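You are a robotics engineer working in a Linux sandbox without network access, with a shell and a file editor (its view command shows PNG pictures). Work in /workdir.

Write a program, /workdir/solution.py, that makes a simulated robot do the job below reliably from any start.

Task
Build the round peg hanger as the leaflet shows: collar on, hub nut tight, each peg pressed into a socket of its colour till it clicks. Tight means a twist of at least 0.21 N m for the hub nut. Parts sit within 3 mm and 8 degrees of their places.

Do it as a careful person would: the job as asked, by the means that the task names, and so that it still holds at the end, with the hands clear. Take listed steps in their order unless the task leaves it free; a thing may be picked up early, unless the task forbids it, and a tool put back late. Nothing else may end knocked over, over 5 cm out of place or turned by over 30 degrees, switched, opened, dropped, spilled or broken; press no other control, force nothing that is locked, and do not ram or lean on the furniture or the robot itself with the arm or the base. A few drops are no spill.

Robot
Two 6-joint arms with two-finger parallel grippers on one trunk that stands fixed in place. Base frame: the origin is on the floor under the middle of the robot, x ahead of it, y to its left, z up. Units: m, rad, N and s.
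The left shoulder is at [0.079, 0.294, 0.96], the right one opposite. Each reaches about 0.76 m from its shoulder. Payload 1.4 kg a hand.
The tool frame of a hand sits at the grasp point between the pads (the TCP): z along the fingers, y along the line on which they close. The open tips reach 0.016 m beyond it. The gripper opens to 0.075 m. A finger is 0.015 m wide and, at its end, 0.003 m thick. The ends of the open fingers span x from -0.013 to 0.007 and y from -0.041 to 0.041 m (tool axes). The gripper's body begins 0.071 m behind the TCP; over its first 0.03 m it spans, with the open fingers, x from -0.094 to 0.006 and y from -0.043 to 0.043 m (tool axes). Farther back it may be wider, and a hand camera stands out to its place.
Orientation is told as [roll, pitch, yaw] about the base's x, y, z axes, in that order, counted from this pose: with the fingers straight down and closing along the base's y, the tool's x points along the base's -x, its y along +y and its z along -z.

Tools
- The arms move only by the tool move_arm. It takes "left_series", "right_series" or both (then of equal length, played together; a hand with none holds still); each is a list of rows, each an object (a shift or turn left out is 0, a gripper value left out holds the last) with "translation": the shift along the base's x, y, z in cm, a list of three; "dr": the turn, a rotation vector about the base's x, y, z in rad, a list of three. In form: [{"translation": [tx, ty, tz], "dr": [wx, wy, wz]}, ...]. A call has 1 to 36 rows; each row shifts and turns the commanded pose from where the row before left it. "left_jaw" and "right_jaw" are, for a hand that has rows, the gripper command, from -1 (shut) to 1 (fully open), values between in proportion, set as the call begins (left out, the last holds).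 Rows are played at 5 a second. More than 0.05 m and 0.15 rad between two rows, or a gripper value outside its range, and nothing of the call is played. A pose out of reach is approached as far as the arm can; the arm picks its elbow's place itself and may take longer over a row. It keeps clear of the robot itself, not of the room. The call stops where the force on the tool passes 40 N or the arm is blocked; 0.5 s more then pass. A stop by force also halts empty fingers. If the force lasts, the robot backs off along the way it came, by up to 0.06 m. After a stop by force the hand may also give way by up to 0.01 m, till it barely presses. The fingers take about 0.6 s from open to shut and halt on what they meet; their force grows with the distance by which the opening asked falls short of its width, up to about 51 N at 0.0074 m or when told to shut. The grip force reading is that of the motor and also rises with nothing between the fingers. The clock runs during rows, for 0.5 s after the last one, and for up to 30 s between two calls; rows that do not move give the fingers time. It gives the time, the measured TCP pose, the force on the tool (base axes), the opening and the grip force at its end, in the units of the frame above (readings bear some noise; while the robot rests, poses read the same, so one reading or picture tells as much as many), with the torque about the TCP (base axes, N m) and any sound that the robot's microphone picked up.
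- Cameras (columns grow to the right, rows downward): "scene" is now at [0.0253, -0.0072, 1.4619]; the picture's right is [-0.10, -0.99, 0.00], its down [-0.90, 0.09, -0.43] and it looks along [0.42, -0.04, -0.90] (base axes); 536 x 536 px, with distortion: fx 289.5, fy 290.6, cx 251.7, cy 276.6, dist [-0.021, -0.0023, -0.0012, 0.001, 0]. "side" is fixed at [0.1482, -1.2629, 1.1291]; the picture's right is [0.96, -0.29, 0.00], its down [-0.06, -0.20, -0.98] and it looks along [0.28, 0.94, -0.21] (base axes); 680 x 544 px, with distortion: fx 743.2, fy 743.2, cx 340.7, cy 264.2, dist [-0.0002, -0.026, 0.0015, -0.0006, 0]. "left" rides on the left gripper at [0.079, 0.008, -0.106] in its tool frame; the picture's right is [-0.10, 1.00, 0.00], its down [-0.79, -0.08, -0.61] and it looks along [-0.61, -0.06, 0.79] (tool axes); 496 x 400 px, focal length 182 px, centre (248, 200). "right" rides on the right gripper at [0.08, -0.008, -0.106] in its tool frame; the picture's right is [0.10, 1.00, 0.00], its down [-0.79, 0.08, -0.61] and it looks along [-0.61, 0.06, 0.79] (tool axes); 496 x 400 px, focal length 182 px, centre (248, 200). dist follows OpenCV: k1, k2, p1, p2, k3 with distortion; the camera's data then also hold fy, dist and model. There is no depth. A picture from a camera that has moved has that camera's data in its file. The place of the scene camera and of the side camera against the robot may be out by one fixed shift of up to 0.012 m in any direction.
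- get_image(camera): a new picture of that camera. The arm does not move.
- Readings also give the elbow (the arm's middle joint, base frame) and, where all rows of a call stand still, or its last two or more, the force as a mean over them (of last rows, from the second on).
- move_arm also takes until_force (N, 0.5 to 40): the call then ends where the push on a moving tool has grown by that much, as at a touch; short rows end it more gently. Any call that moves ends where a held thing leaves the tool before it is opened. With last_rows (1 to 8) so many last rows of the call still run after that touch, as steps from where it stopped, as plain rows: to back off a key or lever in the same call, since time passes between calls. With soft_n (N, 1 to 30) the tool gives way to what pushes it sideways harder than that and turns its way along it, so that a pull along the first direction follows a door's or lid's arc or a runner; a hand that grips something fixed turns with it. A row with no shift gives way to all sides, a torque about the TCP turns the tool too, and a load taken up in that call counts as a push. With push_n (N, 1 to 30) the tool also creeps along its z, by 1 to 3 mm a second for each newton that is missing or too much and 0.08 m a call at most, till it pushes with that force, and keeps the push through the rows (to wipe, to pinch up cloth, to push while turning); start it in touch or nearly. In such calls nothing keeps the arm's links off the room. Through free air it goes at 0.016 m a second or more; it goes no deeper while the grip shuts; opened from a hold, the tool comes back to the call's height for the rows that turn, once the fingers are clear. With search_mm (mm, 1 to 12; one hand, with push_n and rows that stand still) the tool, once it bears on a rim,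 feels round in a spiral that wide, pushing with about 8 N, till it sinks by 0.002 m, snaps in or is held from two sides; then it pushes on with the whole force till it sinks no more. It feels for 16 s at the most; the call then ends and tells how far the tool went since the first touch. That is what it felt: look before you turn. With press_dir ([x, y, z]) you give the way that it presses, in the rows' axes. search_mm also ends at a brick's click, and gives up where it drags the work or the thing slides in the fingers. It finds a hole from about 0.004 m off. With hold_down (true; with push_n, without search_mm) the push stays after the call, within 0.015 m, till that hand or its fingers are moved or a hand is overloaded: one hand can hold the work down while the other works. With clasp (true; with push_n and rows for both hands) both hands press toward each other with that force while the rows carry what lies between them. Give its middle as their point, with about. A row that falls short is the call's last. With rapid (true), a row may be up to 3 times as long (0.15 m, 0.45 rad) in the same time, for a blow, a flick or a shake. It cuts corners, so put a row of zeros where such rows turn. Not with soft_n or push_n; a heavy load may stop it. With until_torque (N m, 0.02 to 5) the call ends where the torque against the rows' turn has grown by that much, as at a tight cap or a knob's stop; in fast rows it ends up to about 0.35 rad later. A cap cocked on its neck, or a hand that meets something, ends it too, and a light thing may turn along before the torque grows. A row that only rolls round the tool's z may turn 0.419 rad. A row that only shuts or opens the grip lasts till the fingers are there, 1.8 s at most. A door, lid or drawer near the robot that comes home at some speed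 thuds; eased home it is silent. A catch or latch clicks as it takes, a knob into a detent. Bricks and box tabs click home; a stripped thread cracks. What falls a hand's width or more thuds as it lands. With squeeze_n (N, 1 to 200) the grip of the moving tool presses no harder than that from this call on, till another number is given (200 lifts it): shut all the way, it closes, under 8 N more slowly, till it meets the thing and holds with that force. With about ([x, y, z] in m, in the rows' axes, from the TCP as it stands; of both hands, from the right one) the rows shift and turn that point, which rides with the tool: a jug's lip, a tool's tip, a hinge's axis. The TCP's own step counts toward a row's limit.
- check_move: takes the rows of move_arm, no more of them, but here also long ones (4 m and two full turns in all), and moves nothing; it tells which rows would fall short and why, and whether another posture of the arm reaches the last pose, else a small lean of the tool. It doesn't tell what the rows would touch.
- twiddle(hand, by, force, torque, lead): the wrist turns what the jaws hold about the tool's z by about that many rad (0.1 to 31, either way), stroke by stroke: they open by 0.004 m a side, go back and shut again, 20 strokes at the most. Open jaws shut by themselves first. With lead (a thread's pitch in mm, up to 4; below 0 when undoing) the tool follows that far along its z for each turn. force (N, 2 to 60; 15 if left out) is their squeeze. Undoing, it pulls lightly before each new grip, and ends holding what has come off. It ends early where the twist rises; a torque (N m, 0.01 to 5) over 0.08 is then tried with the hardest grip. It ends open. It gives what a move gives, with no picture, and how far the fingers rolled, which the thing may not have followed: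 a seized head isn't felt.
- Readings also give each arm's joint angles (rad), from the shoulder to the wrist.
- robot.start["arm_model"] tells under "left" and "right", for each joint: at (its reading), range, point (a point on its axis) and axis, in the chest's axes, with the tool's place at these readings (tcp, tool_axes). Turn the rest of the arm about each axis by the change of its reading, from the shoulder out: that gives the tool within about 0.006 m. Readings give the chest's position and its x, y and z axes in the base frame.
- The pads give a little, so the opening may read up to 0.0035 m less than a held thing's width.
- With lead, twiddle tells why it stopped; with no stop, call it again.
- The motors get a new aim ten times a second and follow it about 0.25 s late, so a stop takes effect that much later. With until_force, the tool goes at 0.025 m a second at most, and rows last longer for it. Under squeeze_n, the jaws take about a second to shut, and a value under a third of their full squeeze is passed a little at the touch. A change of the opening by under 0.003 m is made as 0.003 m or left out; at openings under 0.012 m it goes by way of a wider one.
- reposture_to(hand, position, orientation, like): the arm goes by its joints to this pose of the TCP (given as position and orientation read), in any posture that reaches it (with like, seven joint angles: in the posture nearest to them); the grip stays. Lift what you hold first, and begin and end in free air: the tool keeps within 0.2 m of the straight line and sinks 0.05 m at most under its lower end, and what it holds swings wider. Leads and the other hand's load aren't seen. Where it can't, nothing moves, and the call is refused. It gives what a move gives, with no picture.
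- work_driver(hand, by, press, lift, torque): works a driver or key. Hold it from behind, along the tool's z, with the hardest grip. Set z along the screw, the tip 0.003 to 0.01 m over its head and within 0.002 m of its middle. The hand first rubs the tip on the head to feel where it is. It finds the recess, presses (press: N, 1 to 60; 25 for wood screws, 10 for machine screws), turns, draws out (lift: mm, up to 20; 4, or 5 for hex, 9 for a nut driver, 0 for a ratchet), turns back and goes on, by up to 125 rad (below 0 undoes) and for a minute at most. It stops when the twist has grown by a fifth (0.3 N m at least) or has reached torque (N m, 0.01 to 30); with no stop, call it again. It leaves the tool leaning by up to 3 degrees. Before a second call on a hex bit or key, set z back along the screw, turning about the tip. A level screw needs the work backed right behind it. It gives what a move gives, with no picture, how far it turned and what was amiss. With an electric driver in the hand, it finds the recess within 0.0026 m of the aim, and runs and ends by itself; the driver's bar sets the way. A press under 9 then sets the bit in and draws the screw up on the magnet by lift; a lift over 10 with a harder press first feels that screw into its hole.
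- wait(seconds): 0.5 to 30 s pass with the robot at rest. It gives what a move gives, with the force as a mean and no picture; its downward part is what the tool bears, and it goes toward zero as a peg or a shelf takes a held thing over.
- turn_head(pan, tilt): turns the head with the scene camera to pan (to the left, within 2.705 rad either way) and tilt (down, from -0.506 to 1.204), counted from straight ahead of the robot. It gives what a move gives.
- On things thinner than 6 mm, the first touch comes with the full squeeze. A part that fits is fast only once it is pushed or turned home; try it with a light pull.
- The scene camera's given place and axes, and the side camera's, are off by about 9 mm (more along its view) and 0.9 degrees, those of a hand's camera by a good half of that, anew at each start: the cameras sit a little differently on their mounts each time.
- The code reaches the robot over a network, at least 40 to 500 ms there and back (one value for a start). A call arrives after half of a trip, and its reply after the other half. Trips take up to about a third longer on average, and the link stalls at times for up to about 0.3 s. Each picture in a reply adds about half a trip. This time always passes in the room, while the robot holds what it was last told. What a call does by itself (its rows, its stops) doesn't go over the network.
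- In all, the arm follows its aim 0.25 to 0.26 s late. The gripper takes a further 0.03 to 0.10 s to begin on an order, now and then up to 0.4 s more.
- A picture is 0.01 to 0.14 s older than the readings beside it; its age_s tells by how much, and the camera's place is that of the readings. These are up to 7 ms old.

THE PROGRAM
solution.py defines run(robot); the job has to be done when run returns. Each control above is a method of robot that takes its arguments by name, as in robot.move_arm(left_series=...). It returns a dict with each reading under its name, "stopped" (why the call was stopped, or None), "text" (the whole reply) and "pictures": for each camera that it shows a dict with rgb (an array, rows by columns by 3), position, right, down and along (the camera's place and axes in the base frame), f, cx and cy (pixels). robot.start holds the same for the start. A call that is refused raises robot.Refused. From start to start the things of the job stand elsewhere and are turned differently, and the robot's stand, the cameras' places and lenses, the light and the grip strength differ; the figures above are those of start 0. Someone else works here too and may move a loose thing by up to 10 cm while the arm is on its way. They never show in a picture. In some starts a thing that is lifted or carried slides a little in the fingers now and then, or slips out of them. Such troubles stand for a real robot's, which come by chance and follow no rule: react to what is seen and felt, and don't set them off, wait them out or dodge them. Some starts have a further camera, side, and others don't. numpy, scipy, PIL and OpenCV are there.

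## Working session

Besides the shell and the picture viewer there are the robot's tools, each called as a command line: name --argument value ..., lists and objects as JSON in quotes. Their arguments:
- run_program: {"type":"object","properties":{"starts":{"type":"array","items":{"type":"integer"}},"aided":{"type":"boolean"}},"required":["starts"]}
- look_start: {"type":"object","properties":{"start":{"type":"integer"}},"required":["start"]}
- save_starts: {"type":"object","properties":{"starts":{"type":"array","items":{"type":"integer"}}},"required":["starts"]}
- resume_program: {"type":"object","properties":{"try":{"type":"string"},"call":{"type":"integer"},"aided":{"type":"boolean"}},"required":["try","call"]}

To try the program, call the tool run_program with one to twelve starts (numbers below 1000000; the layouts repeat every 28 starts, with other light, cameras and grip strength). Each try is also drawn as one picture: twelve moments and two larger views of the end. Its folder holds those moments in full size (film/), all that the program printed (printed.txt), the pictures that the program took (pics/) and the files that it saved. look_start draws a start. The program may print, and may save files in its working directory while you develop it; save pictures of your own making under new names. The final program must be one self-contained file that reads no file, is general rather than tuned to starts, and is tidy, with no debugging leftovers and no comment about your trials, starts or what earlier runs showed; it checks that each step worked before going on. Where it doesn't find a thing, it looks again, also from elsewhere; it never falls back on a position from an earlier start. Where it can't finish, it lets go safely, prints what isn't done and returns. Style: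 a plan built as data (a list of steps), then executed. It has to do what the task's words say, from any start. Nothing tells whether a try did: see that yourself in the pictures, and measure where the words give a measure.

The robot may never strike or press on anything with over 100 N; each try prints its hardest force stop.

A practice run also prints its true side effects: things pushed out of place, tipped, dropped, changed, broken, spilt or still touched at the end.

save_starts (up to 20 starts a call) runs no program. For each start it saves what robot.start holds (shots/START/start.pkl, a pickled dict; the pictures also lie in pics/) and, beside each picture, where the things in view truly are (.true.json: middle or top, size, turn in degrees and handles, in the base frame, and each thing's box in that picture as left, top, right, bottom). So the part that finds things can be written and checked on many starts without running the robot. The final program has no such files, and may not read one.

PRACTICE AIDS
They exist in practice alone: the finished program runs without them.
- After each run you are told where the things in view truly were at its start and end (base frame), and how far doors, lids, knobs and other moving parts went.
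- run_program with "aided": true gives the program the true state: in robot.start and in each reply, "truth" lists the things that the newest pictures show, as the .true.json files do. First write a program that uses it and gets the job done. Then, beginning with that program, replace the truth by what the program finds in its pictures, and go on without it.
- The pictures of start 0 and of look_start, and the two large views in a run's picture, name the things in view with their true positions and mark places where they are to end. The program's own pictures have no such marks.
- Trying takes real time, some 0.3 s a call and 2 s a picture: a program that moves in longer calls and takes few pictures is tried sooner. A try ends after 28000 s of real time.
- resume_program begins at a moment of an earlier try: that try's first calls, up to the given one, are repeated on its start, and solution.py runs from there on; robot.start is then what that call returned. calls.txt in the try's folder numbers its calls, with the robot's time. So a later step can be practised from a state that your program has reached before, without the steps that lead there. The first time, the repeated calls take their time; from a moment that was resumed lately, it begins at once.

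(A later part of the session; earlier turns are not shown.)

resume_program --try "011_start18" --call 113 --aided true

```text
start 18: the program ran to its end; ended at 423 s after 155 calls; force stops 0; side effects: none; picture: runs/013_start18/film.png
truly, at the start (base frame, m): hub collar middle [0.402, 0.071, 0.756], turned 124.0 degrees; hub nut middle [0.346, -0.278, 0.756], turned 25.0 degrees; hanger peg middle [0.315, 0.122, 0.785], turned -90.0 degrees; hanger peg middle [0.315, -0.377, 0.785], turned -90.0 degrees; hanger peg middle [0.395, 0.232, 0.785], turned -90.0 degrees; hanger peg middle [0.315, 0.177, 0.785], turned -90.0 degrees; hanger peg middle [0.315, -0.432, 0.785], turned -90.0 degrees; hanger peg middle [0.395, 0.122, 0.785], turned -90.0 degrees; hanger peg middle [0.315, 0.232, 0.785], turned -90.0 degrees; hanger peg middle [0.315, -0.322, 0.785], turned -90.0 degrees; hanger peg middle [0.395, -0.377, 0.785], turned -90.0 degrees; hanger peg middle [0.395, 0.177, 0.785], turned -90.0 degrees; hanger peg middle [0.395, -0.432, 0.785], turned -90.0 degrees; hanger peg middle [0.395, -0.322, 0.785], turned -90.0 degrees; large hanger peg middle [0.475, 0.122, 0.792], turned -90.0 degrees; large hanger peg middle [0.475, 0.177, 0.792], turned -90.0 degrees
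truly, at the end (base frame, m): hub collar middle [0.388, -0.101, 0.768], turned 71.0 degrees; hub nut middle [0.388, -0.101, 0.784], turned 33.0 degrees; hanger peg middle [0.315, 0.122, 0.785], turned -90.0 degrees; hanger peg middle [0.315, -0.377, 0.785], turned -90.0 degrees; hanger peg middle [0.395, 0.232, 0.785], turned -90.0 degrees; hanger peg middle [0.315, 0.177, 0.785], turned -90.0 degrees; hanger peg middle [0.315, -0.432, 0.785], turned -90.0 degrees; hanger peg middle [0.395, 0.122, 0.785], turned -90.0 degrees; hanger peg middle [0.315, 0.232, 0.785], turned -90.0 degrees; hanger peg middle [0.315, -0.322, 0.785], turned -90.0 degrees; hanger peg middle [0.395, -0.377, 0.785], turned -90.0 degrees; hanger peg middle [0.395, 0.177, 0.785], turned -90.0 degrees; hanger peg middle [0.395, -0.432, 0.785], turned -90.0 degrees; hanger peg middle [0.395, -0.322, 0.785], turned -90.0 degrees; large hanger peg middle [0.475, 0.122, 0.792], turned -90.0 degrees; large hanger peg middle [0.475, 0.177, 0.792], turned -90.0 degrees

F10 b0.6 hand 16.7 tz -0.44 [-0.16, -0.3, 0.44] [-2.1, -2.0, 10.7] 62.0 
F10 b0.6 hand 14.1 tz -0.47 [-0.18, -0.19, 0.4] [1.5, -1.0, 10.2] 59.0 
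F10 b0.6 hand 11.7 tz -0.56 [-0.19, -0.14, 0.45] [1.5, -1.3, 10.0] 57.0 
F10 b0.6 hand 9.0 tz -0.59 [-0.18, -0.06, 0.54] [2.1, 0.9, 10.5] 55.0 
F10 b0.6 hand 6.5 tz -0.65 [-0.25, -0.04, 0.54] [4.1, -0.3, 7.9] 53.0 
F10 b0.6 hand 3.7 tz -0.68 [-0.18, 0.01, 0.67] [2.1, -1.2, 11.3] 50.0 
F10 b0.6 hand 3.6 tz -0.17 [-0.33, -0.25, 0.04] [-1.9, -1.3, 9.8] 50.0 
F10 b0.6 hand 3.9 tz 0.32 [-0.39, -0.1, -0.26] [0.2, 1.7, 8.4] 50.0 
F10 b0.6 hand 5.2 tz 0.57 [-0.48, 0.02, -0.58] [0.8, 0.8, 10.2] 52.0 
F10 b0.6 hand 8.5 tz 0.51 [-0.43, 0.04, -0.51] [-0.6, 0.7, 9.4] 55.0 
F10 b0.6 hand 11.5 tz 0.47 [-0.41, 0.03, -0.42] [-1.1, -0.9, 8.5] 58.0 
F10 b0.6 hand 14.6 tz 0.42 [-0.39, 0.05, -0.42] [-0.9, -0.8, 8.5] 61.0 
F10 b0.6 hand 17.8 tz 0.37 [-0.4, 0.0, -0.36] [-4.2, -1.6, 9.3] 64.0 
F10 b0.6 hand 20.9 tz 0.33 [-0.07, -0.47, -0.29] [-6.0, -2.8, 9.9] 67.0 
F10 b0.6 hand 24.2 tz 0.24 [-0.18, -0.54, -0.24] [-5.9, -2.1, 9.2] 71.0 
F10 b0.6 hand 26.9 tz 0.27 [-0.31, 0.18, -0.14] [-1.9, -1.8, 8.4] 73.0 
F10 b0.0 hand 26.5 tz -0.19 [0.09, 0.02, 0.08] [-2.4, -2.0, 10.3] 73.0 
F10 b0.0 hand 24.3 tz -0.27 [0.09, -0.27, 0.23] [-2.2, -2.8, 9.5] 71.0 
F10 b0.0 hand 22.1 tz -0.39 [0.05, -0.17, 0.22] [-1.1, -1.4, 9.3] 69.0 
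F10 b0.0 hand 19.0 tz -0.32 [0.09, -0.08, 0.34] [1.0, -1.7, 9.0] 66.0 
F10 b0.0 hand 16.5 tz -0.41 [0.0, -0.15, 0.34] [1.4, -0.3, 8.4] 63.0 
F10 b0.0 hand 14.3 tz -0.52 [-0.11, 0.12, 0.4] [3.9, 1.5, 9.6] 61.0 
F10 b0.0 hand 11.3 tz -0.49 [0.09, 0.01, 0.52] [2.9, 0.2, 8.9] 58.0 
F10 b0.0 hand 8.8 tz -0.56 [0.01, 0.02, 0.57] [1.0, -1.5, 9.4] 55.0 
F10 b0.0 hand 6.3 tz -0.61 [0.11, 0.09, 0.62] [3.9, -1.0, 8.9] 53.0 
F10 b0.0 hand 3.7 tz -0.67 [0.07, 0.06, 0.65] [3.5, -0.8, 9.5] 51.0 
F10 b0.0 hand 1.1 tz -0.74 [0.06, 0.05, 0.71] [3.5, 0.8, 8.9] 48.0 
F10 b0.0 hand -1.4 tz -0.80 [0.06, -0.07, 0.73] [-0.6, -2.8, 8.4] 46.0 
F10 b0.0 hand -3.8 tz -0.87 [-0.1, 0.04, 0.78] [-0.4, -2.7, 7.7] 44.0 
F10 b0.0 hand -7.2 tz -0.76 [-0.06, -0.01, 0.71] [-0.3, -1.4, 7.6] 42.0 
F10 b0.0 hand -9.3 tz -0.89 [-0.02, 0.08, 0.81] [1.8, -1.0, 8.8] 40.0 
F10 b0.0 hand -11.7 tz -0.95 [0.04, 0.02, 0.92] [2.8, -0.7, 9.0] 38.0 
F10 b0.0 hand -14.4 tz -1.00 [-0.03, 0.0, 0.93] [-1.4, -3.1, 8.4] 35.0 
F10 b0.0 hand -17.5 tz -0.96 [-0.06, 0.0, 0.86] [-2.4, -3.8, 9.3] 33.0 
 look  [80. 80. 51.] moved [-1.3  1.4  0.2] wheel [ -1.6  -0.7 -24.8] nut 27.8
end
```

```bash
cd /workdir; head -45 runs/013_start18/printed.txt | cut -c1-110
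```

```text
 look  [91. 84. 83.] moved [ -2.2 -10.7  -3.2] wheel [-1.3 -0.1 15.7] nut 27.8
repost [ 0.7 -0.2 -1.1  1.2 -0.2 -0.6] 2.1999999999999886
 look  [96. 83. 51.] moved [ 0.2 -1.5 -0.3] wheel [-1.2 -0.3 15.5] nut 27.8
F10 b0.0 hand 16.1 tz -0.36 [-0.05, -0.02, 0.26] [0.6, -0.6, 7.3] 56.0 
F10 b0.0 hand 13.4 tz -0.38 [-0.11, -0.04, 0.29] [1.7, 0.3, 7.9] 55.0 
F10 b0.0 hand 10.7 tz -0.39 [-0.07, 0.06, 0.34] [3.0, -0.1, 8.8] 54.0 
F10 b0.0 hand 8.2 tz -0.43 [-0.07, 0.05, 0.37] [2.7, -0.1, 8.6] 52.0 
F10 b0.0 hand 5.5 tz -0.47 [-0.1, 0.08, 0.45] [1.9, -1.0, 9.1] 50.0 
F10 b0.0 hand 5.8 tz -0.01 [0.06, 0.07, -0.03] [-1.2, -1.1, 8.4] 50.0 
F10 b0.0 hand 6.2 tz 0.42 [0.02, -0.03, -0.42] [-2.5, -1.1, 7.0] 50.0 
F10 b0.0 hand 9.2 tz 0.41 [0.08, 0.24, -0.34] [-0.5, -0.1, 9.1] 53.0 
F10 b0.0 hand 12.7 tz 0.27 [-0.03, 0.3, -0.31] [-3.4, -1.0, 9.0] 57.0 
F10 b0.0 hand 15.6 tz 0.26 [-0.08, 0.32, -0.29] [-1.4, -1.3, 11.6] 60.0 
F10 b0.0 hand 18.6 tz 0.25 [0.02, 0.35, -0.17] [-2.1, -1.1, 9.0] 63.0 
F10 b0.0 hand 21.9 tz 0.18 [0.03, 0.42, -0.18] [-1.8, -1.1, 9.0] 66.0 
F10 b0.0 hand 25.0 tz 0.13 [0.03, 0.12, -0.11] [-1.1, 0.0, 9.0] 69.0 
F10 b0.0 hand 27.6 tz 0.15 [-0.09, 0.32, -0.17] [-2.6, -2.0, 8.8] 72.0 
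F22 b0.0 hand 26.6 tz -0.15 [0.03, 0.0, 0.08] [-1.4, -1.1, 20.6] 71.0 
F22 b0.0 hand 24.1 tz -0.22 [-0.14, -0.11, 0.07] [-0.2, -0.8, 20.1] 69.0 
F22 b0.0 hand 21.3 tz -0.21 [-0.16, -0.16, 0.17] [0.0, 0.3, 19.5] 66.0 
F22 b0.0 hand 18.6 tz -0.23 [-0.26, 0.08, 0.21] [1.1, 0.6, 21.6] 63.0 
F22 b0.0 hand 15.6 tz -0.23 [-0.25, 0.09, 0.21] [1.8, 0.3, 20.5] 60.0 
F22 b0.0 hand 13.0 tz -0.25 [-0.08, -0.08, 0.18] [0.1, -0.3, 20.4] 57.0 
F22 b0.0 hand 10.5 tz -0.32 [-0.19, -0.13, 0.23] [2.0, 0.8, 20.2] 55.0 
F22 b0.0 hand 7.3 tz -0.27 [-0.34, 0.1, 0.24] [0.1, 0.4, 20.9] 52.0 
F22 b0.0 hand 4.6 tz -0.32 [-0.2, -0.05, 0.27] [0.2, 0.5, 19.7] 49.0 
F22 b0.0 hand 1.9 tz -0.33 [-0.26, 0.04, 0.28] [3.1, 0.2, 20.8] 47.0 
F22 b0.0 hand 2.2 tz 0.13 [-0.25, 0.09, -0.12] [-0.4, 0.7, 20.7] 46.0 
F22 b0.0 hand 4.2 tz 0.26 [-0.09, 0.2, -0.28] [-1.3, 0.5, 20.1] 49.0 
F22 b0.0 hand 6.9 tz 0.31 [-0.06, 0.26, -0.24] [-0.5, -0.3, 18.8] 51.0 
F22 b0.0 hand 9.8 tz 0.29 [-0.15, 0.33, -0.24] [0.0, 0.0, 18.9] 54.0 
F22 b0.0 hand 13.0 tz 0.25 [-0.09, 0.35, -0.22] [0.8, 0.2, 20.0] 57.0 
F22 b0.0 hand 16.0 tz 0.20 [-0.25, 0.26, -0.22] [-2.0, 0.9, 19.5] 61.0 
F22 b0.0 hand 19.1 tz 0.17 [0.0, 0.02, -0.15] [-0.2, 0.8, 19.6] 64.0 
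F22 b0.0 hand 21.9 tz 0.18 [-0.14, 0.39, -0.2] [-1.1, 0.2, 19.5] 66.0 
F22 b0.0 hand 24.3 tz 0.25 [0.06, 0.0, -0.28] [-3.1, -0.5, 20.1] 69.0 
F22 b0.0 hand 27.4 tz 0.22 [-0.04, -0.02, -0.21] [-0.2, 0.6, 19.8] 72.0 
F10 b0.6 hand 27.1 tz -0.22 [-0.18, -0.5, 0.16] [-5.0, -3.7, 8.7] 72.0 
F10 b0.6 hand 24.6 tz -0.29 [-0.12, -0.41, 0.26] [-1.1, -2.0, 8.5] 69.0 
F10 b0.6 hand 22.0 tz -0.33 [-0.23, -0.32, 0.29] [2.0, -0.2, 8.8] 67.0 
F10 b0.6 hand 19.6 tz -0.42 [-0.16, -0.36, 0.39] [1.8, -1.2, 8.3] 64.0 
F10 b0.6 hand 16.7 tz -0.44 [-0.16, -0.3, 0.44] [-2.1, -2.0, 10.7] 62.0 
F10 b0.6 hand 14.1 tz -0.47 [-0.18, -0.19, 0.4] [1.5, -1.0, 10.2] 59.0 
F10 b0.6 hand 11.7 tz -0.56 [-0.19, -0.14, 0.45] [1.5, -1.3, 10.0] 57.0 
F10 b0.6 hand 9.0 tz -0.59 [-0.18, -0.06, 0.54] [2.1, 0.9, 10.5] 55.0 
```

```bash
cd /workdir && ls && wc -l dev/*.py
```

```text
dev
mont.py
pics
runs
shots
solution.py
start0
v
  112 dev/arm.py
   16 dev/e2.py
   24 dev/e3.py
   18 dev/e4.py
   73 dev/e5.py
   33 dev/e6.py
   32 dev/e7.py
   37 dev/e8.py
   24 dev/e9.py
   27 dev/e9b.py
   62 dev/ex.py
   60 dev/fithand.py
   55 dev/fitmodel.py
   51 dev/kin.py
   88 dev/model.py
   45 dev/model0.py
   34 dev/t1.py
   34 dev/t2.py
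  237 dev/vis.py
   29 dev/x.py
 1091 total
```

```bash
cd /workdir && cat dev/kin.py dev/vis.py
```

```text
import numpy as np
from scipy.spatial.transform import Rotation as Rot
DOWN = np.diag([-1.0, 1.0, -1.0])
SIDE = {'left': 1.0, 'right': -1.0}
UPPER, FORE, FORE_BEND = 0.264, np.hypot(0.245, 0.06), np.arctan2(0.06, 0.245)
WRIST = 0.074
TOOL = np.array([0.044, 0.0, 0.1663])
LOW = np.array([-2.58, -1.536, 0.24, -1.536, -1.536, -2.059])
HIGH = np.array([2.58, 2.059, 3.054, 1.536, 1.536, 2.059])
def rx(a):
    c, s = np.cos(a), np.sin(a); return np.array([[1, 0, 0], [0, c, -s], [0, s, c]])
def ry(a):
    c, s = np.cos(a), np.sin(a); return np.array([[c, 0, s], [0, 1, 0], [-s, 0, c]])
def rz(a):
    c, s = np.cos(a), np.sin(a); return np.array([[c, -s, 0], [s, c, 0], [0, 0, 1]])
def rotvec(R): return Rot.from_matrix(R).as_rotvec()
def rotmat(w): return Rot.from_rotvec(w).as_matrix()
def pose(R, p):
    T = np.eye(4); T[:3, :3] = R; T[:3, 3] = p; return T
def inv(T): return pose(T[:3, :3].T, -T[:3, :3].T @ T[:3, 3])
def apply(T, P): return np.asarray(P) @ T[:3, :3].T + T[:3, 3]
def tool(p, yaw=0.0, tilt=0.0): return pose(rz(yaw) @ ry(-tilt) @ DOWN, p)
def joints(r, hand):
    q = r[hand + '_joint angles']; s = SIDE[hand]
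    return np.array([-s * q[0], q[1], q[3], q[4], s * (q[5] - np.pi / 2), s * q[6]])
def read_pose(r, hand):
    return pose(Rot.from_euler('xyz', r[hand + '_orientation']).as_matrix() @ DOWN, r[hand + '_position'])
def chain(hand, a):
    A = rz(a[0]); base = np.array([0.06, 0.3 * SIDE[hand], 0.96])
    sh = base + A @ [0.02, 0, 0]
    el = sh + A @ ry(a[1]) @ [0, 0, UPPER]
    j4 = el + A @ ry(a[1] + a[2] - FORE_BEND) @ [0, 0, FORE]
    B = A @ ry(a[1] + a[2] + a[3] - np.pi)
    w = j4 + B @ [0, 0, -WRIST]
    C = B @ rx(a[4]); R = C @ rz(a[5]) @ DOWN
    pts = np.array([base, sh, el, j4, w, w]); y = A[:, 1]
    return pose(R, w + R @ TOOL), pts, np.array([A[:, 2], y, y, y, B[:, 0], C[:, 2]])
def fk(hand, a): return chain(hand, a)[0]
def jac(hand, a):
    T, pts, ax = chain(hand, a)
    return np.vstack([np.cross(ax, T[:3, 3] - pts).T, ax.T])
def ik(hand, T):
    R = T[:3, :3]; w = T[:3, 3] - R @ TOOL - [0.06, 0.3 * SIDE[hand], 0.96]
    a1 = np.arctan2(w[1], w[0]); M = rz(-a1) @ R @ DOWN
    a5 = np.arcsin(np.clip(-M[1, 2], -1, 1)); p = np.arctan2(M[0, 2], M[2, 2]); a6 = np.arctan2(M[1, 0], M[1, 1])
    r = np.hypot(w[0], w[1]) - 0.02 + WRIST * np.sin(p); z = w[2] + WRIST * np.cos(p)
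    c = (r * r + z * z - UPPER ** 2 - FORE ** 2) / (2 * UPPER * FORE)
    c = np.clip(c, -1, 1)
    e = np.arccos(c); a2 = np.arctan2(r, z) - np.arctan2(FORE * np.sin(e), UPPER + FORE * c)
    a3 = e + FORE_BEND
    return np.array([a1, a2, a3, p + np.pi - a2 - a3, a5, a6])
import cv2
MATERIALS = ['unknown', 'mat', 'wood', 'teal', 'red', 'yellow', 'blue', 'white', 'hole', 'steel', 'orange', 'black', 'hand']
MAT = {name: i for i, name in enumerate(MATERIALS)}
# Look of each material against the mat: red-green, yellow-blue and brightness.
LOOK = np.array([[0, 0, 0], [0, 0, 0], [.11, .18, .04], [-.27, -.05, 0], [.38, .20, -.03], [.06, .28, .08],
                 [-.11, -.27, -.03], [0, .01, .12], [0, 0, -.14], [0, 0, .06], [.28, .28, .04], [0, 0, -.22], [0, 0, -.16]])
NEAR = 0.012


class View:
    """An undistorted picture with its pinhole data and colour features."""

    def __init__(self, picture):
        rgb = np.ascontiguousarray(picture['rgb'])
        self.f = float(picture['f'])
        self.centre = np.array([picture['cx'], picture['cy']]) - 0.5
        if 'dist' in picture:
            K = np.array([[self.f, 0, self.centre[0]], [0, picture['fy'], self.centre[1]], [0, 0, 1]])
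            new = K.copy(); new[1, 1] = self.f
            rgb = cv2.undistort(rgb, K, np.array(picture['dist'], float), None, new)
        self.rgb = cv2.GaussianBlur(rgb.astype(np.float32), (0, 0), 0.6)
        self.h, self.w = rgb.shape[:2]
        axes = np.array([picture['right'], picture['down'], picture['along']]).T
        self.told = pose(Rot.from_matrix(axes).as_matrix(), picture['position'])
        self.balance(None)

    def balance(self, mask):
        grey = np.array([120.0, 120.0, 122.0])
        if mask is not None and mask.sum() > 300:
            px = self.rgb[mask]
            px = px[px.max(1) < 245]
            if len(px) > 200:
                total = px.sum(1, keepdims=True) + 1
                grey = np.median(px / total, axis=0) * np.median(total)
        c = (self.rgb + 4) / (grey + 4).astype(np.float32)
        total = c.sum(2)
        self.look = np.dstack([(c[..., 0] - c[..., 1]) / (total + 0.15), (c[..., 0] + c[..., 1] - 2 * c[..., 2]) / (2 * total + 0.3),
                               0.2 * np.log(total / 3)])

    def pixels(self, P):
        return P[..., :2] / P[..., 2:] * self.f + self.centre

    def rays(self, uv):
        uv = np.asarray(uv, float)
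        return np.concatenate([(uv - self.centre) / self.f, np.ones(uv.shape[:-1] + (1,))], -1)


def outline(view, P):
    """Corners (camera frame) and pixels of a convex solid's silhouette."""
    ahead = P[:, 2] > NEAR
    if not ahead.all():
        if not ahead.any():
            return None
        a, b = P[ahead][:, None], P[~ahead][None]
        P = np.vstack([P[ahead], (a + (b - a) * (NEAR - a[..., 2:]) / (b[..., 2:] - a[..., 2:])).reshape(-1, 3)])
    uv = view.pixels(P)
    lo, hi = uv.min(0), uv.max(0)
    if hi[0] < -40 or hi[1] < -40 or lo[0] > view.w + 40 or lo[1] > view.h + 40:
        return None
    hull = cv2.convexHull(uv.astype(np.float32), returnPoints=False)[:, 0]
    return P[hull], uv[hull]


def render(view, things):
    """Paints things (solids, pose in the camera frame) in order; gives material and solid images and outlines."""
    solid = np.zeros((2 * view.h, 2 * view.w), np.int32)
    outlines = [(0, -1, None, None)]
    for k, (solids, T, *_) in enumerate(things):
        for material, points in solids:
            shape = outline(view, apply(T, points))
            if shape is not None and len(shape[0]) > 2:
                cv2.fillConvexPoly(solid, np.round((shape[1] * 2 + 0.5) * 8).astype(np.int32), len(outlines), shift=3)
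                outlines.append((MAT[material], k, *shape))
    return solid, outlines


def material_image(solid, outlines):
    return np.array([o[0] for o in outlines], np.uint8)[solid[::2, ::2]]


def edge_samples(view, things, wanted, spacing=3.0):
    """Visible points on the wanted things' outlines: place, image normal, inner and outer material."""
    solid, outlines = render(view, things)
    material = np.array([o[0] for o in outlines]); owner = np.array([o[1] for o in outlines])
    chosen = [i for i, o in enumerate(outlines) if o[1] in wanted]
    if not chosen:
        return np.zeros((0, 3)), np.zeros((0, 2)), np.zeros(0, int), np.zeros(0, int), np.zeros(0, int)
    A = np.vstack([outlines[i][2] for i in chosen]); B = np.vstack([np.roll(outlines[i][2], -1, 0) for i in chosen])
    index = np.concatenate([np.full(len(outlines[i][2]), i) for i in chosen])
    a, b = view.pixels(A), view.pixels(B)
    length = np.linalg.norm(b - a, axis=1) + 1e-9
    ends = np.cumsum(length)
    at = np.arange(spacing / 2, ends[-1], spacing)
    e = np.searchsorted(ends, at)
    t = (1 - (ends[e] - at) / length[e])[:, None]
    uv = a[e] + (b - a)[e] * t
    P = view.rays(uv) / ((1 - t) / A[e, 2:] + t / B[e, 2:])
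    n = (b - a)[e][:, ::-1] * [1, -1] / length[e, None]
    keep = ((uv > 4) & (uv < [view.w - 5, view.h - 5])).all(1)
    P, uv, n, index = P[keep], uv[keep], n[keep], index[e][keep]

    def at_offset(d):
        x = np.round((uv + d * n) * 2 + 0.5).astype(int)
        return solid[x[:, 1], x[:, 0]]
    inner, outer, beyond = at_offset(-0.8), at_offset(1.0), at_offset(2.2)
    keep = ((inner == index) & (outer < index) & (material[outer] != material[index]) & (material[beyond] == material[outer])
            & (material[at_offset(-1.8)] == material[index]) & (material[index] > 0)
            & ((material[outer] > 0) | (material[index] != MAT['wood'])))
    return P[keep], n[keep], material[index][keep], material[outer][keep], owner[index][keep]


def profiles(image, uv, n, t):
    xy = (uv[:, None] + n[:, None] * t[None, :, None]).astype(np.float32)
    return cv2.remap(image, xy[..., 0], xy[..., 1], cv2.INTER_LINEAR, borderMode=cv2.BORDER_REPLICATE)


def find_edges(view, uv, n, inner, outer, reach):
    """Offset of the picture's edge along each normal, and how clear that edge is (0 to 1)."""
    t = np.arange(-reach - 3, reach + 3.01, 0.5)
    look = profiles(view.look, uv, n, t)
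    step = look[:, :-6] - look[:, 6:]
    expected = LOOK[inner] - LOOK[outer]
    size = np.linalg.norm(expected, axis=1, keepdims=True) + 1e-6
    score = np.einsum('ntc,nc->nt', step, expected / size) / np.maximum(size, 0.1)
    anything = (outer == 0) | np.isin(inner, [MAT['white'], MAT['steel'], MAT['hand']])
    score[anything] = np.linalg.norm(step[anything], axis=2) / 0.12
    t3 = t[3:-3]
    near = np.tanh(1.5 * score) * np.exp(-0.5 * (t3 / (1.3 * reach)) ** 2) + 0.05 * np.minimum(score, 3)
    best = np.argmax(np.where(np.abs(t3) <= reach, near, -9), 1)
    rows = np.arange(len(uv))
    clear = np.clip((score[rows, best] - 0.15) / 0.45, 0, 1)
    fine = np.arange(-2.5, 2.51, 0.5)
    rgb = profiles(view.rgb, uv + n * t3[best, None], n, fine)
    across = rgb[:, 1] - rgb[:, -2]
    slope = np.einsum('ntc,nc->nt', rgb[:, :-2] - rgb[:, 2:], across)
    peak = 1 + np.argmax(slope[:, 1:-1], 1)
    l, c, r = (slope[rows, peak + k] for k in (-1, 0, 1))
    shift = np.clip(0.5 * (r - l) / np.maximum(2 * c - l - r, 1e-6), -1, 1)
    return t3[best] + fine[peak + 1] + 0.5 * shift, clear


def twist(x):
    return pose(rotmat(x[3:]), x[:3])


def untwist(T):
    return np.r_[T[:3, 3], rotvec(T[:3, :3])]


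def edge_jacobian(view, P, n, T):
    """Change of the edges' offsets when the thing at T (camera frame) moves by a twist in its own frame."""
    g = np.column_stack([n, -(n * P[:, :2]).sum(1) / P[:, 2]]) * view.f / P[:, 2:]
    g = g @ T[:3, :3]
    return np.hstack([g, np.cross(apply(inv(T), P), g)])


def fit_poses(view, scene, poses, sigmas, reaches=(6, 4, 2.5, 2), priors=None, spacing=3.0):
    """Fits several poses to the picture at once; gives them and, for each, the share and number of its edges that are there.

    scene(poses) gives the things to paint (solids, pose in the camera frame, the poses that move it) and each pose's frame.
    """
    priors = poses if priors is None else priors
    stiff = np.diag(1 / np.concatenate(sigmas) ** 2)
    support, count = np.zeros(len(poses)), np.zeros(len(poses), int)
    for reach in reaches:
        things, frames = scene(poses)
        P, n, inner, outer, owner = edge_samples(view, things, [k for k, thing in enumerate(things) if thing[2]], spacing)
        if len(P) < 8:
            return poses, 0 * support, 0 * count
        offset, clear = find_edges(view, view.pixels(P), n, inner, outer, reach)
        moved = np.array([[b in thing[2] for b in range(len(poses))] for thing in things])[owner]
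        J = np.hstack([edge_jacobian(view, P, n, T) * moved[:, b, None] for b, T in enumerate(frames)])
        off = np.concatenate([untwist(inv(prior) @ T) for prior, T in zip(priors, poses)])
        x = np.zeros(len(off))
        for scale in np.geomspace(reach, max(0.2 * reach, 0.5), 8):
            w = clear / (1 + ((offset - J @ x) / scale) ** 2) ** 2
            x = np.linalg.solve(J.T @ (J * w[:, None]) + stiff, J.T @ (w * offset) - stiff @ off)
        poses = [T @ twist(step) for T, step in zip(poses, x.reshape(-1, 6))]
        block = np.array([max(thing[2], default=0) for thing in things])[owner]
        count = np.bincount(block, minlength=len(poses))
        support = np.bincount(block, (clear > 0.3) & (np.abs(offset - J @ x) < 0.9), len(poses)) / np.maximum(count, 1)
    return poses, support, count


def colour_maps(look):
    """How much each pixel looks teal, red, yellow or wooden, and blue."""
    hue = np.arctan2(look[..., 1], look[..., 0]); strength = np.clip((np.hypot(look[..., 0], look[..., 1]) - 0.04) / 0.08, 0, 1)
    maps = []
    for name, width in (('teal', 0.5), ('red', 0.25), ('yellow', 0.2), ('wood', 0.25), ('blue', 0.4)):
        d = (hue - np.arctan2(LOOK[MAT[name], 1], LOOK[MAT[name], 0]) + np.pi) % (2 * np.pi) - np.pi
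        maps.append(strength * np.exp(-0.5 * (d / width) ** 2) * (0.5 if name == 'wood' else 1))
    return np.dstack(maps).astype(np.float32)


def coarse_turn(view, things, span, rolls):
    """The turn of the camera that best lays the model's colours over the picture's."""
    materials = material_image(*render(view, things))
    view.balance(materials == MAT['mat'])
    known = (materials > 0) & (materials != MAT['hand'])
    model = colour_maps(LOOK[materials])
    model = (model - model[known].mean(0) if known.any() else model) * known[..., None]
    seen = colour_maps(view.look) * (materials != MAT['hand'])[..., None]
    half = lambda image: cv2.GaussianBlur(cv2.resize(image.astype(np.float32), None, fx=0.5, fy=0.5, interpolation=cv2.INTER_AREA), (0, 0), 0.8)
    model, seen = half(model), half(seen)
    v, u = np.nonzero(np.abs(model).max(2) > 0.25)
    if len(u) < 20:
        return np.eye(3)
    pick = np.linspace(0, len(u) - 1, min(len(u), 900)).astype(int)
    u, v = u[pick], v[pick]
    rays, weight = view.rays(np.column_stack([u, v]) * 2 + 0.5), model[v, u]
    best = np.zeros(3)
    step = 3.0 / view.f
    for turns, spins in ((np.arange(-span, span + step / 2, step), rolls), (np.arange(-2, 3) * step / 2, np.arange(-2, 3) * 0.012)):
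        tries = best + grid(turns, turns, spins)
        scores = []
        for chunk in np.array_split(tries, 1 + len(tries) // 400):
            x = np.round(view.pixels(rays @ rotmat(chunk).transpose(0, 2, 1)) / 2 - 0.25).astype(int)
            inside = (x >= 0).all(2) & (x[..., 0] < seen.shape[1]) & (x[..., 1] < seen.shape[0])
            x[~inside] = 0
            scores.append((np.einsum('gpc,pc->gp', seen[x[..., 1], x[..., 0]], weight) * inside).sum(1))
        best = tries[np.argmax(np.concatenate(scores))]
    return rotmat(best)


def coarse_shift(view, things, wanted, T, shifts):
    """The shift (in the thing's frame) that lays its outline on the clearest edges."""
    P, n = edge_samples(view, things, wanted, 3.0)[:2]
    if len(P) < 8:
        return np.zeros(3)
    uv = view.pixels(P + (shifts @ T[:3, :3].T)[:, None]).astype(np.float32)
    n = n.astype(np.float32)
    side = [cv2.remap(view.look, uv[..., 0] + s * n[:, 0], uv[..., 1] + s * n[:, 1], cv2.INTER_LINEAR) for s in (-1.2, 1.2)]
    return shifts[np.argmax(np.tanh(np.linalg.norm(side[0] - side[1], axis=2) / 0.12).mean(1))]


def grid(*axes):
    return np.stack(np.meshgrid(*axes, indexing='ij'), -1).reshape(-1, len(axes))
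```

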